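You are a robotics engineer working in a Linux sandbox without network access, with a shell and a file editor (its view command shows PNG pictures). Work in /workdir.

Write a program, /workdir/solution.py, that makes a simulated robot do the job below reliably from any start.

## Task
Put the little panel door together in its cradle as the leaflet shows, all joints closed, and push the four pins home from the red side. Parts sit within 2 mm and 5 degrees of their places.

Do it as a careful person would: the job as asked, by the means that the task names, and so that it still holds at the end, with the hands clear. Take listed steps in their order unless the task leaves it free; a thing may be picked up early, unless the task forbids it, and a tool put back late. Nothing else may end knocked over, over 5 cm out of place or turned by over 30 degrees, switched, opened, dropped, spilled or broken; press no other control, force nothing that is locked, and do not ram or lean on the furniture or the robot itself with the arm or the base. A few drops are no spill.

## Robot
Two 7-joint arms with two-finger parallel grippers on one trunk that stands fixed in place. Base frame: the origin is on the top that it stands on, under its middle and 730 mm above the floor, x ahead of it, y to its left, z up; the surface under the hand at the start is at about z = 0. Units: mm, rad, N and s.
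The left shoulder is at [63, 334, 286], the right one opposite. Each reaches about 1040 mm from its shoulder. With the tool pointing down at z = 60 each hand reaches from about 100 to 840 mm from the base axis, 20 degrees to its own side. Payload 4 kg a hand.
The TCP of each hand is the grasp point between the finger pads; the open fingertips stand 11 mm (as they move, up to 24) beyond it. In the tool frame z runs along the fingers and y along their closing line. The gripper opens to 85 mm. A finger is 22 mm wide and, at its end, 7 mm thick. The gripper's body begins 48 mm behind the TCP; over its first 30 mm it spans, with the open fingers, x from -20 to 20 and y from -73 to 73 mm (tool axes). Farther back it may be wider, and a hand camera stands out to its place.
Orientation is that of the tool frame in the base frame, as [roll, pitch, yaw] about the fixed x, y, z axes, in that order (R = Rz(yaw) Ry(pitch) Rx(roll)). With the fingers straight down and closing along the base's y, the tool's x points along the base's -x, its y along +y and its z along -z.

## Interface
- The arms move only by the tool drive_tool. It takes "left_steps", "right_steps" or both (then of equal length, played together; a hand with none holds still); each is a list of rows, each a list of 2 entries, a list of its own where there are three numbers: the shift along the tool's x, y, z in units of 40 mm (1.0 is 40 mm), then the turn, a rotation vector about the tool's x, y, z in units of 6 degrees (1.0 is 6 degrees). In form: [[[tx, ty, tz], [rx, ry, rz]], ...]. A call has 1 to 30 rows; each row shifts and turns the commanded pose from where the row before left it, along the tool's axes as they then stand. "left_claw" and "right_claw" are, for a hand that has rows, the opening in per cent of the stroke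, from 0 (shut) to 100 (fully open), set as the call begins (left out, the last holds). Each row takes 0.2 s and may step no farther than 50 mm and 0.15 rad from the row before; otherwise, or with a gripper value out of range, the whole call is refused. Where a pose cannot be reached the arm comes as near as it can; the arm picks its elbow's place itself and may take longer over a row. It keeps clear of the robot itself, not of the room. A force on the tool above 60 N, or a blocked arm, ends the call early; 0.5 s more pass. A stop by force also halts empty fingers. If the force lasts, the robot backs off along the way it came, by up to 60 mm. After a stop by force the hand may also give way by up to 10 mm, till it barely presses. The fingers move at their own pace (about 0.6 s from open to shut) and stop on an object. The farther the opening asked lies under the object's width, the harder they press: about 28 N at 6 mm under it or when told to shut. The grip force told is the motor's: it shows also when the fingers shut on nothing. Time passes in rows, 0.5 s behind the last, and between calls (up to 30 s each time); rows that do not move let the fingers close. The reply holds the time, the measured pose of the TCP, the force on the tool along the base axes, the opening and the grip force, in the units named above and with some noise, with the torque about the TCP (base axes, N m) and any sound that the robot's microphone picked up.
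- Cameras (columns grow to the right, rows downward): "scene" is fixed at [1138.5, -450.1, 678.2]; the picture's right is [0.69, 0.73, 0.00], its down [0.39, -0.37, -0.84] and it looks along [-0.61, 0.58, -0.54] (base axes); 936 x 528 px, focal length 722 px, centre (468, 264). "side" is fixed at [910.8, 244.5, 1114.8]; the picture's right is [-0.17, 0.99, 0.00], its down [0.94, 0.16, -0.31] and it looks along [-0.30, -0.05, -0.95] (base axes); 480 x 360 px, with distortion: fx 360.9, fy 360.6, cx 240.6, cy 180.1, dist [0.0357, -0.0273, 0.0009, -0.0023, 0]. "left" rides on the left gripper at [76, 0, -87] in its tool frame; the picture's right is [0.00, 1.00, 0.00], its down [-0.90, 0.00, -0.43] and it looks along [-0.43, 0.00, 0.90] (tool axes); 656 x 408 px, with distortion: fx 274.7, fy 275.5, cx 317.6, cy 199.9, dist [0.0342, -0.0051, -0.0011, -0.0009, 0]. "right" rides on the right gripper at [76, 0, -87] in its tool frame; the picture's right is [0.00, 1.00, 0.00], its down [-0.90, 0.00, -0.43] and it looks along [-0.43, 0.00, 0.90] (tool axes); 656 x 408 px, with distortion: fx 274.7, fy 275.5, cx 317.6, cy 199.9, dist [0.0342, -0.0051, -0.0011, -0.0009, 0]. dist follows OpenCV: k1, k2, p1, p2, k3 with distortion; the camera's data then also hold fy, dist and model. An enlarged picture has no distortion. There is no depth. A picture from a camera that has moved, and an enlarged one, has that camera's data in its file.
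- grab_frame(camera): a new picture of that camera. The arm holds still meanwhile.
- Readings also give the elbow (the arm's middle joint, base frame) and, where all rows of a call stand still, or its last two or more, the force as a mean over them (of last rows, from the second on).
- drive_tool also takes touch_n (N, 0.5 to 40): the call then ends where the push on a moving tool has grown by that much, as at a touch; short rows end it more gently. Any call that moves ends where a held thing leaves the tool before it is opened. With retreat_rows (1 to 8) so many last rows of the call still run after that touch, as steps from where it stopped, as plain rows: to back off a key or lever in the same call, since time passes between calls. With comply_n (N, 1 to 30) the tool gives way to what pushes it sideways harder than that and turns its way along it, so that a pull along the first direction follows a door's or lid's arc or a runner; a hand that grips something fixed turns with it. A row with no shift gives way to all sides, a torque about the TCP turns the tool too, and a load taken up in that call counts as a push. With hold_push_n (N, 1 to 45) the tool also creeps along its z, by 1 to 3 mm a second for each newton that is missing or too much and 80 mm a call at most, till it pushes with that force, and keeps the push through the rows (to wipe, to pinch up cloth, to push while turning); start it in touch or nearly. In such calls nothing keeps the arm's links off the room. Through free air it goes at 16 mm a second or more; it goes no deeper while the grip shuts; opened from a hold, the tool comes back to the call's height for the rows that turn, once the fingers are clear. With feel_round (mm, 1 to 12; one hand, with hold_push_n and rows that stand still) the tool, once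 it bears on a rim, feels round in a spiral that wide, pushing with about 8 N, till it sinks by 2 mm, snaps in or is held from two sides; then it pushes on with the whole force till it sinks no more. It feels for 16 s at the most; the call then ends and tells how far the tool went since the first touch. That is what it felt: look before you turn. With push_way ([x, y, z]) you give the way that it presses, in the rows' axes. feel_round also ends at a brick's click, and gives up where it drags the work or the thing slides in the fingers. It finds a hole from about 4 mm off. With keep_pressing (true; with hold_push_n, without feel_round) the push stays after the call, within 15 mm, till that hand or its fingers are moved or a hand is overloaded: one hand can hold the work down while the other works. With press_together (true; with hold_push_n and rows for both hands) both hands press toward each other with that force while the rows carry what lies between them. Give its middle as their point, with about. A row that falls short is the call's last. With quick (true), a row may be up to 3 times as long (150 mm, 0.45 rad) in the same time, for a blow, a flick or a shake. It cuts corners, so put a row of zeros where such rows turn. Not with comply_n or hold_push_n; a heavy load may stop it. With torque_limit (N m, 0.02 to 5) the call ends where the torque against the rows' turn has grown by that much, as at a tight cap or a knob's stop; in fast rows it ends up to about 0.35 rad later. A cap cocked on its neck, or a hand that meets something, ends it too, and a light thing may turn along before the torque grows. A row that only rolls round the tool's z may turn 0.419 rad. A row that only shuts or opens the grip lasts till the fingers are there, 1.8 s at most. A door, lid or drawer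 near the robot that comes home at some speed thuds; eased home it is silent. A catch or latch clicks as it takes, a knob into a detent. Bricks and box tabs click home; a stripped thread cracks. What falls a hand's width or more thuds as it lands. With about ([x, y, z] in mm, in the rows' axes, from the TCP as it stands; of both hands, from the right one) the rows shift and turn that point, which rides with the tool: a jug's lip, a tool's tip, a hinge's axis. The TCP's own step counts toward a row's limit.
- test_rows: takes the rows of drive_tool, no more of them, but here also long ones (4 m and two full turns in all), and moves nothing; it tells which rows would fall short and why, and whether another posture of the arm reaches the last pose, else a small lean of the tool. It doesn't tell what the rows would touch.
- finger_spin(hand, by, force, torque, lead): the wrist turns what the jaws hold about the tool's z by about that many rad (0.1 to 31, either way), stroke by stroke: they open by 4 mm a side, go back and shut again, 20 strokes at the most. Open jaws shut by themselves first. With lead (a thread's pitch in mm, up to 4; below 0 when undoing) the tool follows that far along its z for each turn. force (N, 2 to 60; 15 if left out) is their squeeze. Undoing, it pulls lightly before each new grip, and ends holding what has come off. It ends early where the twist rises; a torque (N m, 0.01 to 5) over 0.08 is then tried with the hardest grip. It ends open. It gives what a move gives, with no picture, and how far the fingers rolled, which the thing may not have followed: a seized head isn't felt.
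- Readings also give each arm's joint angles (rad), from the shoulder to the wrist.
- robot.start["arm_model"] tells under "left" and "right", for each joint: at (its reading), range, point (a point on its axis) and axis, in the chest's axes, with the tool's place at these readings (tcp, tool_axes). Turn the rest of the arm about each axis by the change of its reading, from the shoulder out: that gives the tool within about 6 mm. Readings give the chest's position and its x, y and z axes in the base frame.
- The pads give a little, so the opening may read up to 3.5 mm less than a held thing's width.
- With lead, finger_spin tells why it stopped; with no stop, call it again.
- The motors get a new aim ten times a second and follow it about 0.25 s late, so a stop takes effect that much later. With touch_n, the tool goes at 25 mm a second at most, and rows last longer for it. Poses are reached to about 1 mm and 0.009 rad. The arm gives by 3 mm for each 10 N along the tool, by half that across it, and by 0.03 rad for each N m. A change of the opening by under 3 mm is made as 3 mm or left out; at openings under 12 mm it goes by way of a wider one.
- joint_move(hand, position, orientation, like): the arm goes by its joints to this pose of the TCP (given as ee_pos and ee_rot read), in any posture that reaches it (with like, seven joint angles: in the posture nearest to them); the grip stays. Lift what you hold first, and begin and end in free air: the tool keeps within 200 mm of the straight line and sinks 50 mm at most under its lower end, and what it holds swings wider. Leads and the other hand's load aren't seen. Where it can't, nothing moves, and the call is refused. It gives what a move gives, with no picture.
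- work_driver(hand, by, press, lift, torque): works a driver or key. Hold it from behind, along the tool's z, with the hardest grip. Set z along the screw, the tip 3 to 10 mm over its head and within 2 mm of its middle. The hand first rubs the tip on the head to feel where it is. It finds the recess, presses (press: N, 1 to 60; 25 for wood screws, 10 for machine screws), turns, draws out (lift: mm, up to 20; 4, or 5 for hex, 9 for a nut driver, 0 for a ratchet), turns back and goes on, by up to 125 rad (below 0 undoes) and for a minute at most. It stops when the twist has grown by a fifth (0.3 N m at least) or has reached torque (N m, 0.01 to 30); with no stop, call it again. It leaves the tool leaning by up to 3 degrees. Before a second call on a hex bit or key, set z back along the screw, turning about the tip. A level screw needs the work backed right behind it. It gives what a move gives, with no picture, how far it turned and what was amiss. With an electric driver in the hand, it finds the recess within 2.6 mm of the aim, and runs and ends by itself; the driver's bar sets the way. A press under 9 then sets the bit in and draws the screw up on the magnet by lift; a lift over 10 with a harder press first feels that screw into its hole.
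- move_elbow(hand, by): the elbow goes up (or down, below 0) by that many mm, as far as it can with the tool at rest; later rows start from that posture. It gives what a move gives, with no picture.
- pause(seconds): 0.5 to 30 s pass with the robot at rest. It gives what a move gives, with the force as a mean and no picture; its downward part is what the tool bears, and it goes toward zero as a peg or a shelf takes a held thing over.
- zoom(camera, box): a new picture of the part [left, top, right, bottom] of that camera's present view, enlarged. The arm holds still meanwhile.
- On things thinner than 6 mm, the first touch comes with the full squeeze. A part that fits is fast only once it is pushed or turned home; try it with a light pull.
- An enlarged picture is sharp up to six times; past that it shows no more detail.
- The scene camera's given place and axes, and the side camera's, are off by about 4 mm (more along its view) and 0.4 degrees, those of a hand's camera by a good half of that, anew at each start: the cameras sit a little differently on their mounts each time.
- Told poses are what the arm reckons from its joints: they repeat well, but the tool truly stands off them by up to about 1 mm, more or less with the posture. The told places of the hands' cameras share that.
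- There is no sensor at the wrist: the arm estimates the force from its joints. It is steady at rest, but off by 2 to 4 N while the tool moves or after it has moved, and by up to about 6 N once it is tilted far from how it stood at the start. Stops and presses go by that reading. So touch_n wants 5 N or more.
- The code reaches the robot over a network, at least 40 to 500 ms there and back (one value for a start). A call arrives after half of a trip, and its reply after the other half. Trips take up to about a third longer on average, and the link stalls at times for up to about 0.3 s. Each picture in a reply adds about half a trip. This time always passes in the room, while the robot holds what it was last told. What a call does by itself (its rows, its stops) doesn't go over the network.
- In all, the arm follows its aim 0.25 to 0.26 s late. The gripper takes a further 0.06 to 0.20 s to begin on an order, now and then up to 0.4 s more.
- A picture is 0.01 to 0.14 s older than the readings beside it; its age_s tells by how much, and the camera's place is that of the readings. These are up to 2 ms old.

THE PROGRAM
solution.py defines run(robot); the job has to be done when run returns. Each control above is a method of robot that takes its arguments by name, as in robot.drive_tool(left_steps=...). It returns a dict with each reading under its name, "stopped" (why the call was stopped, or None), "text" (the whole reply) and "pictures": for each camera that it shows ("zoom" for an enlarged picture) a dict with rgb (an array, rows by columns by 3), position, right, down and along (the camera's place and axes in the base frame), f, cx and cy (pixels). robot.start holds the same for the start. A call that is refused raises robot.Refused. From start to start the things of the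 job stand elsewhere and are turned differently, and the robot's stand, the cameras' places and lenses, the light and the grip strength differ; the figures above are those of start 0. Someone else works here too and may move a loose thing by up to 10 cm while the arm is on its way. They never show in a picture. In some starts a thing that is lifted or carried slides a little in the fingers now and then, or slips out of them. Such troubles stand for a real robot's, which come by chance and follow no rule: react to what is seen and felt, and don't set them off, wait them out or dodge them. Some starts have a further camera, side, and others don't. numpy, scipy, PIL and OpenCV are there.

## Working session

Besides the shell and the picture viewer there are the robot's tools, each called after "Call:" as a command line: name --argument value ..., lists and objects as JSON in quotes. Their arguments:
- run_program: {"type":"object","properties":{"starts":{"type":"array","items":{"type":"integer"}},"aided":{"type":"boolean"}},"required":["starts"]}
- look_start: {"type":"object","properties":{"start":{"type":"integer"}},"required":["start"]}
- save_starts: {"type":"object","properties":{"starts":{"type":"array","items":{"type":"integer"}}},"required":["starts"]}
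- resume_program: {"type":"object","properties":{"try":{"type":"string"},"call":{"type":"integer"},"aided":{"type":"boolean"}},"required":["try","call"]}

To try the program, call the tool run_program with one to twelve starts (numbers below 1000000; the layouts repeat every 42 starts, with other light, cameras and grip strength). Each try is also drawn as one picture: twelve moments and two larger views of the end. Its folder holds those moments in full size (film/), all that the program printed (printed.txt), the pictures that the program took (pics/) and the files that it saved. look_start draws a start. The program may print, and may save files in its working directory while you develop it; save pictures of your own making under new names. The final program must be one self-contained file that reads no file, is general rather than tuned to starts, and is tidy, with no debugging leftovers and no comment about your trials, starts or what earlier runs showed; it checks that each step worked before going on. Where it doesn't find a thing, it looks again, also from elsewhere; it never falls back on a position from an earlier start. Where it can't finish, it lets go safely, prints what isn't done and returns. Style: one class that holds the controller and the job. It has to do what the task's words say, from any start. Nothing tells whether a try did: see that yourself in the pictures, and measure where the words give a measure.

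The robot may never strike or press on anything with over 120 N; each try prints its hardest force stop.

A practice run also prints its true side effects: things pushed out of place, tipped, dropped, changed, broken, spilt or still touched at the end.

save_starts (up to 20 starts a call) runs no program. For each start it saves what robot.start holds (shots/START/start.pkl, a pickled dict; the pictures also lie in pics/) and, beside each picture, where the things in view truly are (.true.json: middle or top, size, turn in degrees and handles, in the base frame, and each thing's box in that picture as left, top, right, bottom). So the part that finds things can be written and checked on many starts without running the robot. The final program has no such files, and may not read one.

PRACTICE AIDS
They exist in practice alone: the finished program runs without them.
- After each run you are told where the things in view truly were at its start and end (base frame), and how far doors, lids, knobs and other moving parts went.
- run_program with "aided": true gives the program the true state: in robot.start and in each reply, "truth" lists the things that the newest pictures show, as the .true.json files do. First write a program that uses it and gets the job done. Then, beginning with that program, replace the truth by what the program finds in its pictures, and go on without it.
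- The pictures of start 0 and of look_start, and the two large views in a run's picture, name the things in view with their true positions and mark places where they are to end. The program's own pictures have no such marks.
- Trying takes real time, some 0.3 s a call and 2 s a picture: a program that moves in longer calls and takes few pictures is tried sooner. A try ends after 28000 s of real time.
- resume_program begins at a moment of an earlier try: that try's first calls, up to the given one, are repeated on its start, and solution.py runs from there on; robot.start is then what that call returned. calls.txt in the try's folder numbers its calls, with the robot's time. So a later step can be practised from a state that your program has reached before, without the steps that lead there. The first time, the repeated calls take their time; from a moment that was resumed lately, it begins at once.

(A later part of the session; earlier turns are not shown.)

```bash
sed -n 1290,1720p /tmp/final.py
```

```text
            [slot(f"{name} panel", "panel", (s * MORTISE_PITCH / 2, 0, 134.8), depth=126) for s, name in sides],
            [slot("top stile", "stile", (0, 0, 212), turn(np.pi * X), yields=True)],
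            *([slot(f"{name} {level} pin", "pin", (s * MORTISE_PITCH, -9 + PIN_NECK, z), frame(-Y, Z), -Y,
                    yields=level == "upper") for s, name in sides] for level, z in (("lower", 64), ("upper", 206)))]


# ---------------------------------------------------------------- the controller and the job

BACK = 100.0    # how far behind a grasp the open hand starts and ends
HOVER = 30.0    # how far short of its way in a carried part arrives
SAG = 25.0    # how far a part may slide down between the pads
STROKE = 10.0    # how far the door's top may be made to lean
SLIDE = 25.0    # how far pushes that miss may slide the cradle in all
ROOMS = 0.8, -1.5    # the least room round the hand that a plan may leave, and as a last resort
LYING, UPRIGHT, TALLEST = 45.0, 175.0, 265.0    # how high things may stand that have not been found


def other_hand(hand):
    return HANDS[hand == "left"]


class Stuck(Exception):
    """The job cannot go on."""


class DoorJob:
    SWIVELS = np.array([0, 0.25, -0.25, 0.5, -0.5, 0.8, -0.8])

    def __init__(self, robot):
        self.robot = robot
        self.reading = start = robot.start
        chest = pose(np.array(start["chest axes"]).T, start["chest position"])
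        self.arms = {hand: arm_from_model(start["arm_model"][hand], chest) for hand in HANDS}
        self.lens = start["pictures"]
        self.mount = {hand: inverse(self.tool(hand)) @ camera_pose(self.lens[hand]) for hand in HANDS}
        self.mount_fix, self.registered = {camera: pose() for camera in self.lens}, False
        self.casts = {camera: [cast_of(picture)] for camera, picture in self.lens.items()}
        self.held = {hand: None for hand in HANDS}
        self.things, self.cradle, self.boards = [], None, ()
        self.steps, self.doubts, self.reviewed, self.slid = job_steps(), 0, False, 0.0
        self.failed, self.least_room = {hand: [] for hand in HANDS}, ROOMS[0]
        self.unknown_height = TALLEST
        self.walls = np.array([wall(0 * X, -X, 50)] + [wall(0 * X, unit((-1, s, 0)), 305) for s in (-1, 1)])

    # ------------------------------------------------------------ readings

    def tool(self, hand):
        return pose(Rotation.from_euler("xyz", self.reading[hand + "_ee_rot"]).as_matrix(),
                    self.reading[hand + "_ee_pos"])

    def joints(self, hand):
        return np.array(self.reading[hand + "_joint angles"])

    def opening(self, hand):
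        return float(np.clip(self.reading[hand + "_opening"], 0, 85))

    def force(self, hand):
        return np.array(self.reading[hand + "_ft_force"])

    def note(self, reading):
        """Takes in a reply and moves what the hands hold along with them."""
        self.reading = reading
        for hand, hold in self.held.items():
            if hold:
                hold.part.T = trued(self.tool(hand) @ hold.in_tool)
        return reading

    # ------------------------------------------------------------ moving

    def drive(self, hand, poses, opening=None, start=None, **options):
        """Drives through the poses, one row each; tells whether all rows ran."""
        poses = [self.tool(hand) if start is None else start, *poses]
        steps = [inverse(A) @ B for A, B in zip(poses, poses[1:])]
        rows = [[list(step[:3, 3] / 40), list(turn_of(step[:3, :3]) / (6 * DEG))] for step in steps]
        if opening is not None:
            options[hand + "_claw"] = float(np.clip(opening / 0.85, 0, 100))
        for first in range(0, len(rows), 30):
            if self.note(self.robot.drive_tool(**{hand + "_steps": rows[first:first + 30]}, **options))["stopped"]:
                return False
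        return True

    def move(self, hand, T, speed=30.0, **options):
        """Moves straight to T, easing in and out, by at most speed mm a row."""
        start = self.tool(hand)
        distance, angle = apart(start, T)
        rows = int(np.ceil(1.4 * max(distance / speed, angle / (speed * 0.004), 0.5)))
        share = np.arange(1, rows + 1) / rows
        return self.drive(hand, between(start, T, share - np.sin(2 * np.pi * share) * 0.06), **options)

    def set_opening(self, hand, opening):
        self.drive(hand, [self.tool(hand)], opening)

    def obstacles(self, hand, *leave_out):
        """The boxes of the room and of the known things, but for those left out and what the hand holds."""
        held = [self.held[hand].part] if self.held[hand] else []
        return np.concatenate([ROOM, self.walls, self.screens(*leave_out, *held)])

    def traffic(self, hand):
        """What a travelling hand keeps clear of besides: the other arm, and things that have not been found."""
        other = other_hand(hand)
        return np.concatenate([[box(3000, 3000, (0, self.unknown_height))],
                               grown(placed(self.tool(other), self.load_boxes(other)), 4),
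                               grown(link_boxes(self.arms[other], self.joints(other)), 15)])

    def load_boxes(self, hand):
        """The hand with what it holds, or else with the space in which its fingers close, in the tool's frame."""
        hold, opening = self.held[hand], self.opening(hand)
        load = placed(hold.in_tool, hold.part.shape.boxes) if hold else [box(11, opening / 2 + 1, (-48, fingertip(0)))]
        return np.concatenate([hand_boxes(opening), load])

    def reach(self, hand, stations, fixed, near=None):
        """For runs of tool poses (n, stations, 4, 4), the best posture at the first and its cost."""
        arm = self.arms[hand]
        q, room = postures(arm, stations[:, :, None], self.SWIVELS)
        room = np.where(np.abs(q - q[:, :1]).max((1, 3)) < 1.3, room.min(1), -1)
        cost = np.where(room > 0.1, 6 * np.maximum(0.4 - room, 0) + 0.8 * self.SWIVELS ** 2, np.inf)
        if near is not None:
            cost += 0.25 * np.abs(q[:, 0] - near).max(-1)
        i, j = np.nonzero(np.isfinite(cost))
        if len(i):
            gap = clearance(link_boxes(arm, q[i, :, j]), fixed, 40).min(-1)
            cost[i, j] += np.where(gap > 5, (40 - gap) / 40, np.inf)
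        best = cost.argmin(1)
        each = np.arange(len(best))
        return q[each, 0, best], cost[each, best]

    def off_table(self, points):
        """How far the points lie outside the strip of table that the two boards span."""
        start, end = (board.T[:2, 3] for board in self.boards)
        along = np.clip((points[..., :2] - start) @ (end - start) / np.sum((end - start) ** 2), 0, 1)
        return np.maximum(np.linalg.norm(points[..., :2] - start - along[..., None] * (end - start), axis=-1) - 120, 0)

    def route(self, hand, goal):
        """Postures to pass on a free way to the goal posture, or None."""
        arm, load, groups = self.arms[hand], self.load_boxes(hand), (self.obstacles(hand), self.traffic(hand))
        start, rng = self.joints(hand), np.random.default_rng(0)

        def gaps(q, sag):
            T = forward(arm, q)[0]
            pairs = list(product((placed(T, load), link_boxes(arm, q)), groups))
            if self.held[hand] and sag:
                pairs.append((placed(shifted(T, -sag * Z), load[len(hand_boxes(0)):]), groups[0]))
            return np.stack([clearance(boxes, fixed) for boxes, fixed in pairs], -1)

        def free(a, b, margin, sag):
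            q = np.linspace(a, b, 3 + int(np.abs(b - a) @ (45, 45, 35, 35, 25, 25, 8)))
            gap, T = gaps(q, sag), forward(arm, q)[0]
            way = np.r_[0, np.cumsum(np.linalg.norm(np.diff(apply(T, 100 * np.eye(3)), axis=0), axis=-1).max(-1))][:, None]
            wanted = np.minimum(gap[0] + margin / 360 * way, gap[-1] + margin / 360 * (way[-1] - way)) - 2
            return (gap >= np.minimum(wanted, margin)).all()

        def raised(q):
            T = forward(arm, q)[0]
            shifts = [30 * Z, 70 * Z, 160 * Z, -70 * T[:3, 2], *(turn(k * 72 * DEG * Z) @ (40, 0, 40) for k in range(5))]
            return ([track(arm, q, shifted(T, shift)) for shift in shifts]
                    + [q - (0, lift, 0, 0, 0, 0, 0) for lift in (0.1, 0.25, 0.55)]
                    + [np.r_[q[0], 0.1, 0, 1.3, 0, 1.6, q[6]]])

        def lowered(share, rise):
            q = start + share * (goal - start)
            return track(arm, q, pose(forward(arm, q)[0][:3, :3], (1 - share, share) @ ends + rise * Z))

        def lengths_of(nodes):
            """The length of the leg between each two postures; a load makes high and outlying legs count more."""
            legs, exposure = nodes - nodes[:, None], 0.0
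            if self.held[hand]:
                way = forward(arm, nodes[:, None] + np.linspace(0.1, 0.9, 5)[:, None, None, None] * legs)[0][..., :3, 3]
                exposure = np.mean(np.maximum(way[..., 2] - ends[:, 2].max(), 0) / 100 + self.off_table(way) / 50, 0)
            return np.abs(legs).max(-1) * (1 + exposure) + 0.3

        ends = forward(arm, [start, goal])[0][:, :3, 3]
        if lengths_of(np.array([start, goal]))[0, 1] < np.abs(goal - start).max() + 0.6 and free(start, goal, 18, SAG):
            return [goal]
        spread = raised(start) + raised(goal)
        if self.held[hand]:
            spread += [lowered(share, rise) for share in (0.25, 0.5, 0.75) for rise in (0, 60, 130)]
        spread = np.r_[spread, rng.choice(spread, 50) + rng.normal(size=(50, 7)) * rng.uniform(0.05, 0.4, (50, 1))]
        spread = spread[((spread > arm.limits[:, 0] + 0.05) & (spread < arm.limits[:, 1] - 0.05)).all(1)]
        for margin, sag in ((18, SAG), (18, 0), (7, 0)):
            nodes = np.r_[[start, goal], spread[(gaps(spread, sag) > margin).all(1)][:52]]
            lengths, passed = lengths_of(nodes), set()
            while (toward := dijkstra(lengths, indices=1, return_predecessors=True)[1])[0] >= 0:
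                path = [0]
                while path[-1] != 1:
                    path.append(toward[path[-1]])
                for i, j in set(zip(path, path[1:])) - passed:
                    lengths[i, j] = lengths[j, i] = lengths[i, j] * free(nodes[i], nodes[j], margin, sag)
                    passed.add((i, j))
                if lengths[path[:-1], path[1:]].all():
                    return list(nodes[path[1:]])
        return None

    def swing(self, hand, goal):
        """Turns the joints to the goal posture, in legs that each keep near a straight line."""
        arm, start = self.arms[hand], self.joints(hand)
        T = forward(arm, np.linspace(start, goal, 15))[0]
        way = T[:, :3, 3]
        if (np.linalg.norm(way - np.linspace(way[0], way[-1], 15), axis=1).max() < 130
                and way[:, 2].min() > way[[0, -1], 2].min() - 35):
            try:
                return not self.note(self.robot.joint_move(
                    hand=hand, position=list(way[-1]), like=list(goal),
                    orientation=list(Rotation.from_matrix(T[-1, :3, :3]).as_euler("xyz"))))["stopped"]
            except self.robot.Refused:
                if np.abs(goal - start).max() < 0.7:
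                    rows = 2 + int(np.abs(goal - start) @ (30, 30, 25, 25, 15, 15, 12))
                    arrived = self.drive(hand, forward(arm, np.linspace(start, goal, rows)[1:])[0], start=T[0])
                    return arrived and apart(self.tool(hand), T[-1])[0] < 15
        return self.swing(hand, (start + goal) / 2) and self.swing(hand, goal)

    def travel(self, hand, T, q):
        """Brings the tool to T in about the posture q; tells whether it got there."""
        way = self.route(hand, track(self.arms[hand], q, T))
        return way is not None and all(self.swing(hand, goal) for goal in way)

    def travel_to_any(self, hand, poses, penalty=0.0):
        """Travels to whichever of the poses is easiest to reach and leaves the fingers room to open and shut."""
        fixed = np.concatenate([self.obstacles(hand), self.traffic(hand)])
        q, cost = self.reach(hand, poses[:, None], fixed, self.joints(hand))
        room = np.minimum(clearance(placed(poses, self.load_boxes(hand)), fixed) - 20,
                          clearance(placed(poses, finger_boxes(85)), fixed, 3))
        cost += penalty + np.where(room > 0, 0, np.inf)
        return any(self.travel(hand, poses[i], q[i]) for i in np.argsort(cost)[:4] if np.isfinite(cost[i]))

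    def park(self, hand):
        side = 1 if hand == "left" else -1
        poses = pose(pointing_down(np.arange(12) * 30 * DEG), (400, side * 590, 420))
        return apart(self.tool(hand), poses[0])[0] < 30 or self.travel_to_any(hand, poses)

    # ------------------------------------------------------------ looking

    def zoom(self, camera, T, centre, radius):
        """A picture from the camera, which stands at T, enlarged round the ball that is given."""
        lens, p = self.lens[camera], apply(inverse(T), centre)
        size, depth = np.array(lens["rgb"].shape[1::-1], float), max(p[2], 30)
        half = size / 2 * np.clip(2 * lens["f"] * radius / depth / size[1], 1 / 6, 1)
        middle = np.clip(lens["f"] * p[:2] / depth + (lens["cx"], lens["cy"]), half, size - half)
        return self.robot.zoom(camera=camera, box=list(np.r_[middle - half, middle + half]))["pictures"]["zoom"]

    def shoot(self, hand, centre, radius):
        """A view from the hand's camera as it stands."""
        picture = self.zoom(hand, self.tool(hand) @ self.mount[hand], centre, radius)
        if radius > 185:
            self.casts[hand].append(cast_of(picture))
        other = other_hand(hand)
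        robot = [placed(self.tool(hand), finger_boxes(self.opening(hand))),
                 placed(self.tool(other), hand_boxes(self.opening(other)))]
        return view_of(picture, self.mount_fix[hand], np.median(self.casts[hand], 0), np.concatenate(robot))

    def face(self, hand, centre, distance, toward):
        """Takes the camera to about that distance from centre, that way; tells whether it could."""
        poses, penalty = [], []
        for lean, scale in product((1, 0.6), (1, 0.85, 1.2)):
            way = unit(Z + lean * (unit(toward) - Z))
            eye = centre + way * distance * scale
            for pitch, side in ((12, 0), (0, 0), (25, 0), (12, 18), (12, -18)):
                yaw = np.arange(18) * 20 * DEG
                R = frame(-way, pointing_down(yaw)[..., 1]) @ turn((side * DEG, pitch * DEG, 0))
                poses.append(pose(R, eye - R @ self.mount[hand][:3, 3]))
                penalty.append(np.full(18, 3 * (1 - lean) + 3 * abs(scale - 1) + 0.02 * (abs(pitch - 12) + abs(side))))
        return self.travel_to_any(hand, np.concatenate(poses), np.concatenate(penalty))

    def look(self, hand, centre, radius, distance, toward=Z):
        return self.shoot(hand, centre, radius) if self.face(hand, centre, distance, toward) else None


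    def looks_round(self, hand, centre, radius, distance, lean, headings):
        """Pictures of a place from these compass headings, each leaning that many degrees off the vertical."""
        ways = [turn(h * DEG * Z) @ (np.sin(lean * DEG), 0, np.cos(lean * DEG)) for h in headings]
        return [view for view in (self.look(hand, centre, radius, distance, way) for way in ways) if view]

    def screens(self, *leave_out):
        return boxes_of([t for t in self.things if not among(t, leave_out)])

    def nearer_hand(self, point):
        return min(HANDS, key=lambda hand: np.linalg.norm(point - self.arms[hand].shoulder))

    def use(self, hand):
        """Gets the other hand out of this one's way."""
        self.park(other_hand(hand))

    # ------------------------------------------------------------ the survey

    def find_landmarks(self):
        """Finds the cradle, the two boards and the leaflet in wide pictures."""
        rounds = [("left", (560, 480), (540, 180), (380, 250)), ("right", (520, -110), (290, -170)),
                  ("left", (700, 300), (450, 650), (450, 0)), ("right", (450, 60), (600, -300), (200, -350))]
        found, views = {}, {hand: [] for hand in HANDS}
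        for number, (hand, *spots) in enumerate(rounds):
            self.use(hand)
            views[hand] += [v for v in (self.look(hand, np.r_[spot, 0], 900, 500) for spot in spots) if v]
            for kind in LANDMARK_EDGES:
                if kind not in found and (kind != "stile board" or number and "rail board" in found):
                    best = find_standing(kind, views[hand], list(found.values()))
                    if best.score > 5 - number / 2 and best.share > 0.45:
                        found[kind] = best
            if len(found) == len(LANDMARK_EDGES):
                return found
        raise Stuck("cannot find the " + " or the ".join(set(LANDMARK_EDGES) - set(found)))

    def align_camera(self, hand, mark):
        """Finds how the camera truly sits on the hand, from pictures of a landmark at three rolls of the wrist."""
        poses = pose(pointing_down(np.arange(12) * 30 * DEG), mark.T[:3, 3] + 270 * Z)
        rolls, views = postures(self.arms[hand], poses, 0)[0][:, 6], []
        for roll in np.array([2.3, 0.2, -1.9]) * np.sign(self.joints(hand)[6]):
            if self.travel_to_any(hand, poses, 3 * np.abs(rolls - roll)):
                views.append(self.shoot(hand, mark.T[:3, 3] + 30 * Z, 170))
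        if len(views) < 3:
            views += self.looks_round(hand, mark.T[:3, 3] + 30 * Z, 170, 330, 25, (90, 180, 270))
        options = [thing(mark.kind, mark.T @ pose(turn(angle * Z))) for angle in (0, np.pi)]
        for option in options:
            option.fix = calibrate(option, views, self.screens(mark))
            for view in views:
                view.T = view.told @ option.fix
            option.share = edge_support([option], views, self.screens(mark))[0]
        best = max(options, key=lambda option: option.share)
        mark.T, self.mount_fix[hand] = best.T, best.fix
        for view in views:
            view.T = view.told @ best.fix
        return views

    def inspect(self, hand, part, views):
        """Looks at a stile or rail till it is clear what it is and where its groove lies; tells whether that is news."""
        grooved, plain = part.T[:3, 2 if part.kind == "stile" else 0], part.T[:3, 1]
        side = unit((grooved if abs(grooved[2]) < 0.75 else plain) * (1, 1, 0))
        side *= np.sign(side @ (self.arms[hand].shoulder - part.T[:3, 3]))
        ways = [sign * side + slant * np.cross(Z, side) + rise * Z
                for rise, slant in ((1.1, 0.3), (1.4, -0.8), (1.4, 0.9)) for sign in (1, -1)]
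        views = list(views) if part.kind == "stile" else []
        while True:
            best, lead = identify(part, views, self.screens(part))
            if lead > 1.2 and len(views) > 1 or not ways:
                break
            view = self.look(hand, part.T[:3, 3], part.shape.radius + 20, 230, ways.pop(0))
            if view:
                views.append(view)
                fit([part], views, self.screens(part), loose(part, 1.5, 1.5))
        return lead > 0.3 and revise(part, best)

    def missing(self):
        """How many of each family of parts are still to be found."""
        lack = Counter(family(place.kind) for step in self.steps for place in step)
        return lack - Counter(family(t.kind) for t in self.things)

    def nearest_board(self, T):
        return min(self.boards, key=lambda board: apart(board.T, T)[0])

    def in_hand(self, part):
        return any(hold and hold.part is part for hold in self.held.values())

    def forget(self, part):
        self.things = [t for t in self.things if t is not part or self.in_hand(part)]

    def follow(self, board, views):
        """Keeps track of a board that may have been shifted, and of the parts on it."""
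        seen, screens = thing(board.kind, board.T), self.screens(board)
        group = [board] + [part for part in self.loose_parts() if not self.in_hand(part)
                           and (np.abs(apply(inverse(board.T), part.T[:3, 3])) < board.shape.boxes[0, 3, :3])[:2].all()]
        share, amount = edge_support([board], views, screens)
        if share < 0.55 and amount > 60 and refit([seen], views, screens, NUDGED, 0.6) < DOUBTFUL and amount > 150:
            seen = find_standing(board.kind, views, [t for t in self.things if not among(t, group)])
            if seen.score < 4 or apart(seen.T, board.T)[0] > 160:
                return
        nudge(group, step_to(board.T, seen.T))

    def update(self, hand, views, centre, families):
        """Forgets the loose parts that the views show to be gone, and finds missing ones of these families."""
        self.follow(self.nearest_board(pose(p=centre)), views)
        for part in [part for part in self.loose_parts() if np.linalg.norm(part.T[:3, 3] - centre) < 220]:
            seen, screens = thing(part.kind, part.T), self.screens(part)
            if refit([seen], views, screens, [loose(part, 2, 2)]) < 0.3 and edge_support([part], views, screens)[1] > 40:
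                self.forget(part)
                families = [*families, family(part.kind)]
        before = len(self.things)
        if "panel" in families and self.missing()["panel"]:
            self.things += find_panels(self.boards[1], views, self.things)
        for kind in ("panel", "stile", "end rail"):
            if family(kind) in families and (lack := self.missing()[family(kind)]):
                self.things += find_wooden(kind, lack, views, self.things, centre, 450)
        if "pin" in families and (lack := self.missing()["pin"]):
            self.things += find_racked_pins(self.boards[0], views, self.things)[:lack]
            for heads in red_heads(views, self.things, centre):
                if lack := self.missing()["pin"]:
                    self.things += find_pins(lack, views, self.things, heads)
        self.unknown_height = LYING
        for part in self.things[before:]:
            if family(part.kind) in ("stile", "rail"):
                self.inspect(hand, part, views)

    def search(self, near, families, most=20, views=None):
        """Looks for missing parts round near and then further afield."""
        start, end = (board.T[:3, 3] for board in self.boards)
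        side = 190 * unit(np.cross(Z, end - start))
        spots = [start + along * (end - start) + across * side
                 for along, across in product(np.linspace(-0.25, 1.25, 6), (-1, 0, 1))]
        near = near * (1, 1, 0)
        spots = sorted((s for s in spots if np.linalg.norm(s - near) > 90), key=lambda s: np.linalg.norm(s - near))
        views = views or {hand: [] for hand in HANDS}
        for spot in [near, *spots][:most]:
            if not set(families) & set(self.missing()):
                break
            hand, self.unknown_height = self.nearer_hand(spot), UPRIGHT
            self.use(hand)
            if self.opening(hand) < 80:
                self.set_opening(hand, 85)
            more = self.looks_round(hand, spot + 15 * Z, 190, 340, 25, range(30, 360, 72 if spot is near else 120))
            views[hand] = (views[hand] + more)[-9:]
            self.update(hand, views[hand], spot, families)

    def fence_in(self, leaflet):
        """Keeps the arms off the wall behind the leaflet, and off whatever lies beyond the two boards."""
        start, end = (board.T[:3, 3] for board in self.boards)
        along, back = unit(end - start), leaflet.T[:3, 1]
        axes = np.array([back, np.cross(Z, along), *(board.T[:3, k] for board in self.boards for k in (0, 1))])
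        back = unit(np.round(0.7 * axes @ back) @ axes * (1, 1, 0))
        self.walls = np.array([wall(leaflet.T[:3, 3], back, 310), wall(start, -along, 400, TALLEST),
                               wall(end, along, 400, TALLEST)])

    def survey(self):
        """Finds everything that the job needs."""
        for hand in HANDS:
            self.move(hand, shifted(self.tool(hand), max(0, 340 - self.tool(hand)[2, 3]) * Z))
        marks = self.find_landmarks()
        self.things, self.cradle = list(marks.values()), marks["cradle"]
        self.boards = marks["stile board"], marks["rail board"]
        self.fence_in(marks["leaflet"])
        for hand, mark, board, families in (("right", self.boards[0], self.boards[0], ("stile", "pin")),
                                            ("left", self.cradle, self.boards[1], ("panel", "rail"))):
            self.unknown_height = UPRIGHT
            self.use(hand)
            self.align_camera(hand, mark)
```

```bash
sed -n 1720,2150p /tmp/final.py
```

```text
            self.align_camera(hand, mark)
            views = self.looks_round(hand, board.T[:3, 3] + 15 * Z, 265, 410, 23, range(0, 360, 60))
            fit([board], views, self.screens(board), STANDING)
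            refit([marks["leaflet"]], views, self.screens(marks["leaflet"]), [STANDING])
            self.update(hand, views, board.T[:3, 3], families)
            self.search(board.T[:3, 3], families, 5, {hand: views, other_hand(hand): []})

    def find_door(self, hand):
        """Finds the cradle anew, with all that stands in it."""
        door, middle = [self.cradle, *self.placed_parts()], self.cradle.T[:3, 3]
        self.move(hand, shifted(self.tool(hand), 90 * Z))
        self.unknown_height = TALLEST
        views = self.looks_round(hand, middle, 330, 520, 18, (0, 120, 240)) + [self.overview(middle, 330)]
        self.unknown_height = LYING
        found = find_standing("cradle", views, [t for t in self.things if not among(t, door)])
        if found.score < 4:
            raise Stuck("cannot find the cradle again")
        nudge(door, step_to(self.cradle.T, found.T))

    # ------------------------------------------------------------ planning

    def placed_parts(self):
        return [place.part for step in self.steps for place in step if place.part]

    def loose_parts(self):
        return [t for t in self.things if t.kind in GRASPS and not among(t, self.placed_parts())]

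    def stop_at(self, place):
        """A place in the door as the end of a leg: the bottom stile's goes by the cradle, the others by that stile."""
        first = self.steps[0][0]
        door = self.cradle.T if place is first or not first.part else first.part.T @ inverse(first.T)
        return stop_on(door @ place.T, door[:3, :3] @ place.out * (place.depth + HOVER), place=place)

    def blockers(self, place):
        """The loose parts that lie in the place or in the way into it."""
        stop = self.stop_at(place)
        way = placed(shifted(stop.T, np.linspace(0, 0.7, 3)[:, None] * stop.out), SHAPES[place.kind].boxes)
        return [part for part in self.loose_parts() if not self.in_hand(part) and clearance(way, boxes_of([part])).min() < -1.5]

    def access(self, hand, part, stop, other=None, crowd=NO_BOXES):
        """For each grasp, the best tool pose to take the part at this stop or to leave it there, and its cost.

        The part comes or goes along the vector stop.out; the open hand comes or goes along its own axis.
        Given the access at the leg's other end, only the grasps that are best there are weighed.
        """
        table = other.table if other else GRASPS[part.kind]
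        costs = other.total if other else table.cost
        wanted = np.argsort(costs)[:min(150 if other and not stop.place else len(costs), np.isfinite(costs).sum())]
        fixed = np.concatenate([self.obstacles(hand, part), crowd])
        poses = (stop.T @ np.array(part.shape.same))[None] @ table.G[wanted, None]
        wrist = poses[..., :3, 3] - self.arms[hand].hand * poses[..., :3, 2]
        possible = (wrist[..., 2] > 50) & (poses[..., 2, 2] < (0.6 if stop.aloft else 0.1))
        possible &= np.linalg.norm(wrist - self.arms[hand].shoulder, axis=-1) < self.arms[hand].upper + self.arms[hand].fore
        cost, posture = np.full(poses.shape[:2], np.inf), np.zeros(poses.shape[:2] + (7,))
        for width in np.unique(table.width[wanted]):
            i, j = np.nonzero(possible & (table.width[wanted] == width)[:, None])
            shut, wide = hand_boxes(width), hand_boxes(width + 7)
            room = np.full(len(i), 12.0)
            for boxes, back, share, slack in ((wide[[0, 6]], 0, 0, 0), (wide, 0, 0, 0), (shut, 0, 0, 0), (wide, 30, 0, 1),
                                              (wide, 65, 0, 2), (wide, BACK, 0, 12), (shut, 0, 0.3, 0),
                                              (shut, 0, 0.65, 1), (shut, 0, 1, 2)):
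                if len(i):
                    tool = shifted(poses[i, j] @ pose(p=-back * Z), share * stop.out)
                    room = np.minimum(room, clearance(placed(tool, boxes), fixed, 12 + slack) - slack)
                    i, j, room = (a[room > self.least_room] for a in (i, j, room))
            if len(i):
                at, drawn_back = poses[i, j], pose(p=-BACK * (table is not PRESSES) * Z)
                posture[i, j], cost[i, j] = self.reach(hand, np.stack([at, at @ drawn_back, shifted(at, stop.out)], 1), fixed)
                cost[i, j] += 4 * np.exp((0.8 - room) / 1.5) + 0.1 * (12 - room) + self.blindness(hand, stop, at)
                for tool in self.failed[hand]:
                    cost[i, j] += 4 * (np.linalg.norm(apply(at, [0 * Z, -60 * Z, 60 * X]) - apply(tool, [0 * Z, -60 * Z, 60 * X]),
                                                      axis=-1).max(-1) < 25)
        best = (np.arange(len(wanted)), cost.argmin(1))
        found = Record(hand=hand, stop=stop, table=table, cost=np.full(len(costs), np.inf), tool=np.zeros((len(costs), 4, 4)),
                       q=np.zeros((len(costs), 7)))
        found.cost[wanted], found.tool[wanted], found.q[wanted] = cost[best], poses[best], posture[best]
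        found.total = table.cost + found.cost
        return found

    def blindness(self, hand, stop, tools):
        """The cost of tool poses from which the camera cannot see the part's leading end go in."""
        if not stop.place:
            return 0.0
        if stop.place.kind in ("stile", "panel"):
            return 1.5 * (1 + tools[:, 2, 2])
        tip = apply(stop.T, (0, 0, -PIN_END if stop.place.kind == "pin" else -RAIL_END))
        p = apply(inverse(tools @ self.mount[hand]), [tip, tip - 30 * unit(stop.out)])
        off = np.abs(np.arctan2(p[..., 1], p[..., 2]) + 5 * DEG) / DEG
        return np.clip((off[:, 0] - 22) / 10, 0, 3) + np.clip((off[:, 1] - 32) / 4, 0, 6)

    @np.errstate(invalid="ignore")
    def leg(self, part, take, put):
        """The best grasp for one hand's move of the part from one stop to the next."""
        k = (take.total + put.cost).argmin()
        ends = [Record(**vars(end.stop), tool=end.tool[k], q=end.q[k]) for end in (take, put)]
        return Record(part=part, hand=take.hand, cost=take.total[k] + put.cost[k], take=ends[0], put=ends[1],
                      width=take.table.width[k], terms=(take.total[k] - take.cost[k], take.cost[k], put.cost[k]))

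    def stop_of(self, part):
        """Where the part lies, with the way along which it lifts clear of what is round it."""
        if part.stuck_in:
            return stop_on(part.T, self.stop_at(part.stuck_in).out)
        fixed = self.screens(part)
        upright = max((s * part.T[:3, k] for k in range(3) for s in (1, -1)), key=lambda axis: axis[2])
        ways = [upright if part.kind == "panel" else Z] + [unit(Z + lean * turn(k * np.pi / 4 * Z) @ X)
                                                           for lean in (0.3, 0.8) for k in range(8)]
        here, rise = clearance(boxes_of([part]), fixed), np.arange(4, 200, 6.0)
        options = []
        for way in ways:
            gaps = clearance(placed(shifted(part.T, rise[:, None] * way), part.shape.boxes), fixed)
            end = next(iter(np.nonzero((gaps > 15) & (rise > 50))[0]), len(rise) - 1)
            options.append((max(min(here, 0) - gaps[:end + 1].min() - 1, 0), rise[end] * way))
        snag, out = min(options, key=lambda option: option[0])
        tall = np.ptp(part.shape.corners @ part.T[2, :3]) > 90
        return stop_on(part.T, out + tall * SAG * Z, snag=snag)

    def takes(self, part):
        """Each hand's access to the part where it lies."""
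        stop = self.stop_of(part)
        return [self.access(hand, part, stop) for hand in HANDS]

    def rests(self, part, tipped=False, others=0):
        """For each way to lay the part on a board or its rack, the roomiest stop, or so many other free ones."""
        form, length, rng = part.shape, X if part.kind == "stile" else Z, np.random.default_rng(0)
        for at in PANEL_STANDS if part.kind == "panel" and not (tipped or others) else ():
            T = self.boards[1].T @ pose(p=at) @ PANEL_IN_STAND
            if clearance(placed(T, form.boxes), self.screens(part, self.boards[1])) > 0:
                yield stop_on(T, 75 * Z)
        levels = (0,) if part.kind == "pin" or tipped else (0, 1)
        for board, level, (up, tip), yaw in product(self.boards, levels, RESTS_ON[part.kind], np.arange(12) * 30 * DEG):
            R, under = turn(yaw * Z) @ frame(up, length).T, board.shape.boxes[level]
            slack = under[3, :2] - 12 - 15 * tipped - 0.45 * form.radius * np.abs(R @ length)[:2]
            if slack.min() < 0 or bool(tip) != tipped:
                continue
            spots = list(product(*(np.linspace(-s, s, 1 + int(s / 10)) for s in slack), [under[3, 2]]))
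            poses = board.T @ pose(R, under[:3, 3] + spots - (form.corners @ R[2]).min() * Z)
            around = np.concatenate([self.screens(part, board), boxes_of([board])[level + 1:]])
            room = clearance(placed(poses, form.boxes), around, 60)
            free = np.nonzero(room > 10)[0]
            best = free[np.argsort(0.04 * np.linalg.norm(poses[free, :3, 3], axis=1) - room[free])]
            edge = pose(p=(-18 * np.sign(tip), -9, 0))
            for i in rng.permutation(best[1:])[:others] if others else best[:1]:
                yield stop_on(poses[i] @ edge @ pose(turn(tip * DEG * Z)) @ inverse(edge), 55 * Z, after=poses[i])

    def meetings(self, part):
        """Stops in the air where one hand can pass a stile to the other."""
        for ahead, yaw, roll in product((480, 600), np.arange(6) * 30 * DEG, np.arange(8) * 45 * DEG):
            if part.kind == "stile":
                yield stop_on(pose(turn(yaw * Z) @ turn(roll * X), (ahead, 0, 370)), Z, aloft=True)

    def detours(self, part, takes, puts, stops):
        """Plans in two legs by way of one of the stops."""
        for stop in stops:
            lying = stop_on(stop.after, stop.out, aloft=stop.aloft)
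            seconds = [self.leg(part, self.access(put.hand, part, lying, put), put) for put in puts]
            for second, take in product(sorted(seconds, key=lambda leg: leg.cost)[:2], takes):
                if np.isfinite(second.cost) and not (stop.aloft and take.hand == second.hand):
                    crowd = NO_BOXES
                    if stop.aloft:
                        crowd = grown(np.concatenate([
                            placed(second.take.tool @ pose(p=-np.arange(0, BACK + 1, 50)[:, None] * Z),
                                   hand_boxes(second.width + 45)).reshape(-1, 4, 4),
                            link_boxes(self.arms[second.hand], second.take.q)]), 15)
                    yield [self.leg(part, take, self.access(take.hand, part, stop, take, crowd)), second]

    def present_hold(self, hand):
        """The access to a part that the hand holds already."""
        hold, free = self.held[hand], np.zeros(1)
        return Record(hand=hand, stop=stop_on(hold.part.T, Z), cost=free, total=free,
                      tool=self.tool(hand)[None], q=self.joints(hand)[None],
                      table=Record(G=inverse(hold.in_tool)[None], width=np.array([hold.width]), cost=free))

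    def plan(self, places):
        """The cheapest legs that bring a part to one of the places, or None."""
        def cost(legs):
            on_cradle = clearance(boxes_of([legs[0].part]), boxes_of([self.cradle])) < 3
            return sum(leg.cost + 2 for leg in legs) + 3 * legs[0].take.snag - 6 * on_cradle

        def stops_for(part):
            return [self.stop_at(place) for place in places
                    if place.kind == part.kind and all(other is part for other in self.blockers(place))]

        for self.least_room in ROOMS:
            takes = [(self.held[hand].part, [self.present_hold(hand)]) for hand in HANDS if self.held[hand]]
            takes = takes or [(part, self.takes(part)) for part in self.loose_parts() if stops_for(part)]
            plans = [[self.leg(part, take, self.access(take.hand, part, stop, take))] for part, options in takes
                     for take, stop in product(options, stops_for(part))]
            for limit, ways, *more in ((11, self.rests), (30, self.meetings), (22, self.rests, True),
                                       (30, self.rests, False, 4), (30, self.rests, True, 4)):
                for part, options in takes:
                    options = [take for take in options if np.isfinite(take.cost).any()]
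                    if options and min(map(cost, plans), default=np.inf) > limit:
                        puts = [self.access(hand, part, stop) for hand, stop in product(HANDS, stops_for(part))]
                        plans += self.detours(part, options, puts, ways(part, *more))
            if np.isfinite(min(map(cost, plans), default=np.inf)):
                return min(plans, key=cost)
        return None

    def plan_aside(self, part, takes):
        """The cheapest leg that lays the part on a board, as a list of one, or None."""
        legs = [self.leg(part, take, self.access(take.hand, part, stop, take))
                for take, stop in product(takes, self.rests(part))]
        legs = [leg for leg in legs if np.isfinite(leg.cost)]
        return sorted(legs, key=lambda leg: leg.cost + apart(leg.put.T, part.T)[0] / 100)[:1]

    # ------------------------------------------------------------ measuring a part

    def overview(self, centre, radius):
        """A view from the scene camera, enlarged round the ball that is given."""
        robot = [placed(self.tool(hand), hand_boxes(self.opening(hand))) for hand in HANDS]
        robot += [link_boxes(self.arms[hand], self.joints(hand)) for hand in HANDS]
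        picture = self.zoom("scene", camera_pose(self.lens["scene"]), centre, radius)
        return view_of(picture, self.mount_fix["scene"], self.casts["scene"][0], np.concatenate(robot))

    def register(self, view, parts):
        """Corrects the scene camera's pose by these parts in its view; tells whether they show well enough."""
        seen, screens, at_door = [thing(part.kind, part.T) for part in parts], self.screens(*parts), parts[0] is self.cradle
        for shift, angle in ((2, 0.15),) if self.registered and at_door else ((9, 0.4), (3, 0.4)):
            fit(seen, [view], screens, freedom(shift, angle))
        share, amount = edge_support(seen, [view], screens)
        shown = share > 0.55 and amount > 60
        if shown or at_door:
            view.T = parts[0].T @ inverse(seen[0].T) @ view.T
        if shown and at_door:
            self.mount_fix["scene"], self.registered = inverse(view.told) @ view.T, True
        return shown

    def measure(self, hand, part, views, freedoms):
        """Fits a part in or near the hand; it may have swung or sunk far between the pads, or stand far out of its hole."""
        screens, hold, tool = self.screens(part), self.held[hand], self.tool(hand)
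        part.share = refit([part], views, screens, freedoms, 0.8)
        if hold and part.share < 0.66 and len(views) > 1:
            pads, sinking = tool @ pose(p=8 * Z), tool[2, 1] * tool[:3, 1] - Z
            try_poses(part, [shifted(pads @ pose(turn(angle * DEG * Y)) @ inverse(pads) @ part.T, drop * sinking)
                             for angle, drop in product(range(-60, 61, 20), (0, SAG))],
                      views, screens, self.slides(hand, 9, 2))
        elif not hold and part.kind == "pin" and part.share < 0.75:
            try_poses(part, part.T @ pose(p=np.outer((5, 10, 15, 20), Z)), views, screens, [freedom(3, 5), freedom(1, 2)])
        if not hold and edge_support([part], views, screens)[1] < 25:
            part.share = 0.0
        if part.kind == "pin" and colour_support(part, views, screens) < -0.35:
            part.share = 0.0
        if hold:
            hold.in_tool = inverse(tool) @ part.T

    def check_load(self, hand):
        """Measures the part in the hand, and the board that is nearest to it."""
        part = self.held[hand].part
        board, middle = self.nearest_board(part.T), part.T[:3, 3]
        own, far = self.shoot(hand, middle, part.shape.radius + 45), self.overview(middle - 40 * Z, part.shape.radius + 110)
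        self.follow(board, [own])
        views = [own, far] if self.register(far, [board]) or self.registered else [own]
        self.measure(hand, part, views, self.slides(hand, 4, 12))

    def sight(self, hand, part, place, freedoms):
        """Measures the door, and a part at or near its place in it; returns the views, or None if the door is not there."""
        door = [self.cradle, *self.placed_parts()]
        middle, radius, screens = part.T[:3, 3], part.shape.radius + 45, self.screens(*door)
        own = self.shoot(hand, middle, radius)
        far = self.overview((middle + self.stop_at(place).T[:3, 3]) / 2, radius + 50)
        blind = self.registered and edge_support(door, [own], screens)[1] < 40
        views = [own, far] if blind else [own]
        share = refit(door, views, screens, NUDGED, 0.72)
        if share > DOUBTFUL and not blind and self.register(far, door):
            views.append(far)
        elif min(share, edge_support(door, [own, far], screens)[0]) < DOUBTFUL:
            picture("own", own, self.things), picture("far", far, self.things)
            return None
        if door[1:]:
            fit(door[1:], views, self.screens(*door[1:]),
                freedom((0.4, 0.3, 0.15), (0.4, 0.05, 0.1), self.cradle.T[:3, :3]), search=False)
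        self.measure(hand, part, views, freedoms)
        return views

    def depth_in(self, hand, place):
        """How deep the held pin is in its hole, allowing for how far the door has leant or slid away before it."""
        stop, door = self.stop_at(place), self.placed_parts()
        seen, at = [thing(part.kind, part.T) for part in door], stop.T[:3, 3]
        views = [self.shoot(hand, at, 75)] + ([self.overview(at, 120)] if self.registered else [])
        share = refit(seen, views, self.screens(*door), [freedom((0.4, slide, 0.5), (lean, 0.05, lean / 4), self.cradle.T[:3, :3])
                                                         for slide, lean in ((0.5, 0.3), (1.5, 2.2), (5, 2.2))], 1)
        off = self.held[hand].part.T[:3, 3] - apply(seen[0].T @ inverse(door[0].T), at)
        return place.depth - off @ unit(stop.out) if share > DOUBTFUL else 0.0

    def slides(self, hand, *sizes):
        """Freedoms of a part between the hand's pads, each by so many mm and degrees."""
        return [freedom((size, 0.4, size), (0.4, size, 0.4), self.tool(hand)[:3, :3]) for size in sizes]

    def nearest_as(self, part, T):
        """The pose that stands for T by the part's symmetry and is nearest to the part's own."""
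        if part.kind == "pin":
            return pose(turn(np.cross(part.T[:3, 2], T[:3, 2])) @ part.T[:3, :3], T[:3, 3])
        return min((T @ same for same in part.shape.same), key=lambda option: apart(option, part.T)[1])

    def offsets(self, part, place):
        """How far the part's ends stand proud of their places, and how far they lie aside of its way in."""
        stop = self.stop_at(place)
        size = np.abs(part.shape.corners).max(0)
        ends = np.array([-1, 1])[:, None] * size * (size == size.max())
        off = apply(part.T, ends) - apply(self.nearest_as(part, stop.T), ends)
        proud = off @ unit(stop.out)
        return proud, np.linalg.norm(off - proud[:, None] * unit(stop.out), axis=1)

    def misfit(self, part, place, short=0.0):
        """How far the part's ends lie, at the most, from where they belong that far short of its place."""
        proud, aside = self.offsets(part, place)
        return max(np.abs(proud - short).max(), 0.5 * (aside.max() - 1.5))

    # ------------------------------------------------------------ taking and leaving

    def settle(self, hand, T):
        """Takes out what the joints' friction has left of a move to T."""
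        for _ in range(3):
            distance, angle = apart(self.tool(hand), T)
            if distance > 0.35 or angle > 0.003:
                self.move(hand, between(self.tool(hand), T, 0.8 if distance < 1.5 else 1), 10)

    def advance(self, hand, T, pace, force):
        """Goes toward T at pace mm a row till the push has grown by force, and eases off; returns the distance left."""
        distance, angle = apart(self.tool(hand), T)
        rows = int(np.ceil(max(distance / pace, angle / 0.05, 1)))
        finished = self.drive(hand, between(self.tool(hand), T, np.arange(1, rows + 1) / rows), touch_n=force)
        left = apart(self.tool(hand), T)[0]
        if finished and left > 2:
            self.drive(hand, between(T, self.tool(hand), [0.3, 0.6, 0.9]), start=T)
        return left

    def roomy_opening(self, hand, part, T, width):
        """The widest opening at which the hand can come to T or leave it."""
        fixed, way = self.obstacles(hand, part), T @ pose(p=-np.arange(0, 70, 15)[:, None] * Z)
        openings = width + np.arange(7, 24, 2)
        gaps = np.array([clearance(placed(way, hand_boxes(opening)), fixed).min() for opening in openings])
        return openings[gaps >= min(gaps[0] - 0.3, 3)].max()

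    def holding(self, hand):
        """Whether the part is still between the fingers."""
        return bool(self.held[hand]) and self.opening(hand) > 0.4 * self.held[hand].width

    def gripping(self, hand):
        """Whether the part is held by the faces that were meant."""
        return bool(self.held[hand]) and abs(self.opening(hand) - self.held[hand].width) < 3.5

    def release(self, hand):
        """Opens the hand and draws it back along its axis."""
        hold, self.held[hand] = self.held[hand], None
        self.set_opening(hand, self.roomy_opening(hand, hold.part, self.tool(hand), max(hold.width, self.opening(hand))))
        self.move(hand, self.tool(hand) @ pose(p=-BACK * Z), 20)

    def look_again(self, hand, part, enough):
        """Measures the part from the open hand behind it; tells whether it still lies about where it did."""
        views, screens = [self.shoot(hand, part.T[:3, 3], part.shape.radius + 25)], self.screens(part)
        angle = min(1 / DEG / part.shape.radius, 3)
        share = refit([part], views, screens, [freedom((s, s, 0.7), (angle, angle, s * angle)) for s in (2, 5)], 0.65)
        if turned_round(part, views, screens):
            return False
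        if share > max(enough - 0.09 * self.doubts, 0.35):
            return True
        self.doubts += 1
        self.forget(part)
        return False

    def take(self, leg):
        """Grasps the part and lifts it clear; tells whether it is in the hand."""
        hand, part, giver = leg.hand, leg.part, other_hand(leg.hand)
        if not leg.take.aloft:
            self.use(hand)
        if not self.travel(hand, leg.take.tool @ pose(p=-BACK * Z), leg.take.q):
            return False
        self.set_opening(hand, leg.width + 45)
        grasp = inverse(self.nearest_as(part, leg.take.T)) @ leg.take.tool
        if not self.look_again(hand, part, 0.58):
            return False
        self.set_opening(hand, self.roomy_opening(hand, part, part.T @ grasp, leg.width))
        self.advance(hand, part.T @ grasp @ pose(p=-45 * Z), 5, 12)
        if not self.look_again(hand, part, 0.42):
            self.move(hand, self.tool(hand) @ pose(p=(45 - BACK) * Z), 20)
            return False
        seen, T = part.T, part.T @ grasp
        self.settle(hand, T @ pose(p=-45 * Z))
        if self.advance(hand, T, 4, 10) < 4:
            self.set_opening(hand, 0)
        in_tool = inverse(self.tool(hand)) @ seen
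        in_tool[1, 3] = (inverse(T) @ seen)[1, 3]
        self.held[hand] = Record(part=part, in_tool=in_tool, width=leg.width)
        if not self.gripping(hand):
            missed = not self.holding(hand)
            self.release(hand)
            if missed:
                self.forget(part)
            return False
        if leg.take.aloft:
            self.release(giver)
            self.park(giver)
        part.stuck_in, self.doubts = None, 0
        self.move(hand, shifted(self.tool(hand), leg.take.out), 12)
        return self.gripping(hand)

    def tool_for(self, hand, T):
        """The tool's pose that holds its part at T."""
        return self.nearest_as(self.held[hand].part, T) @ inverse(self.held[hand].in_tool)

    def set_down(self, leg):
        """Lays the part on a board, feeling for it, and with a panel for its stand's slot; tells whether it is there."""
        hand, part, board = leg.hand, leg.part, self.nearest_board(leg.put.T)
        on_board = inverse(board.T) @ leg.put.T
        self.check_load(hand)
        rest = board.T @ on_board
        for aside in (0, 1.5, -1.5) if part.kind == "panel" else (0,):
            T = self.tool_for(hand, rest @ pose(p=aside * Y))
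            self.move(hand, shifted(T, 45 * Z))
            self.settle(hand, shifted(T, 45 * Z))
            if self.advance(hand, shifted(T, 6 * Z), 3, 8) < 3:
                self.advance(hand, shifted(T, -4 * Z), 1, 6)
                break
        if not self.holding(hand):
            return False
        self.release(hand)
        part.T = shifted(leg.put.after @ inverse(leg.put.T) @ self.nearest_as(part, rest), (part.T - rest)[:3, 3] * (1, 1, 0))
        return True

    def put_down(self, hand):
        """Frees the hand: lays its part on a board, or failing that lowers it onto what is under it."""
        if self.holding(hand) and not self.gripping(hand):
            self.move(hand, shifted(self.tool(hand), 45 * Z), 10)
            self.check_load(hand)
        for leg in self.plan_aside(self.held[hand].part, [self.present_hold(hand)]) if self.holding(hand) else ():
            if self.travel(hand, shifted(leg.put.tool, leg.put.out), leg.put.q) and self.set_down(leg):
                return
        if self.holding(hand):
            self.advance(hand, shifted(self.tool(hand), -self.tool(hand)[2, 3] * Z), 5, 6)
        self.release(hand)
```

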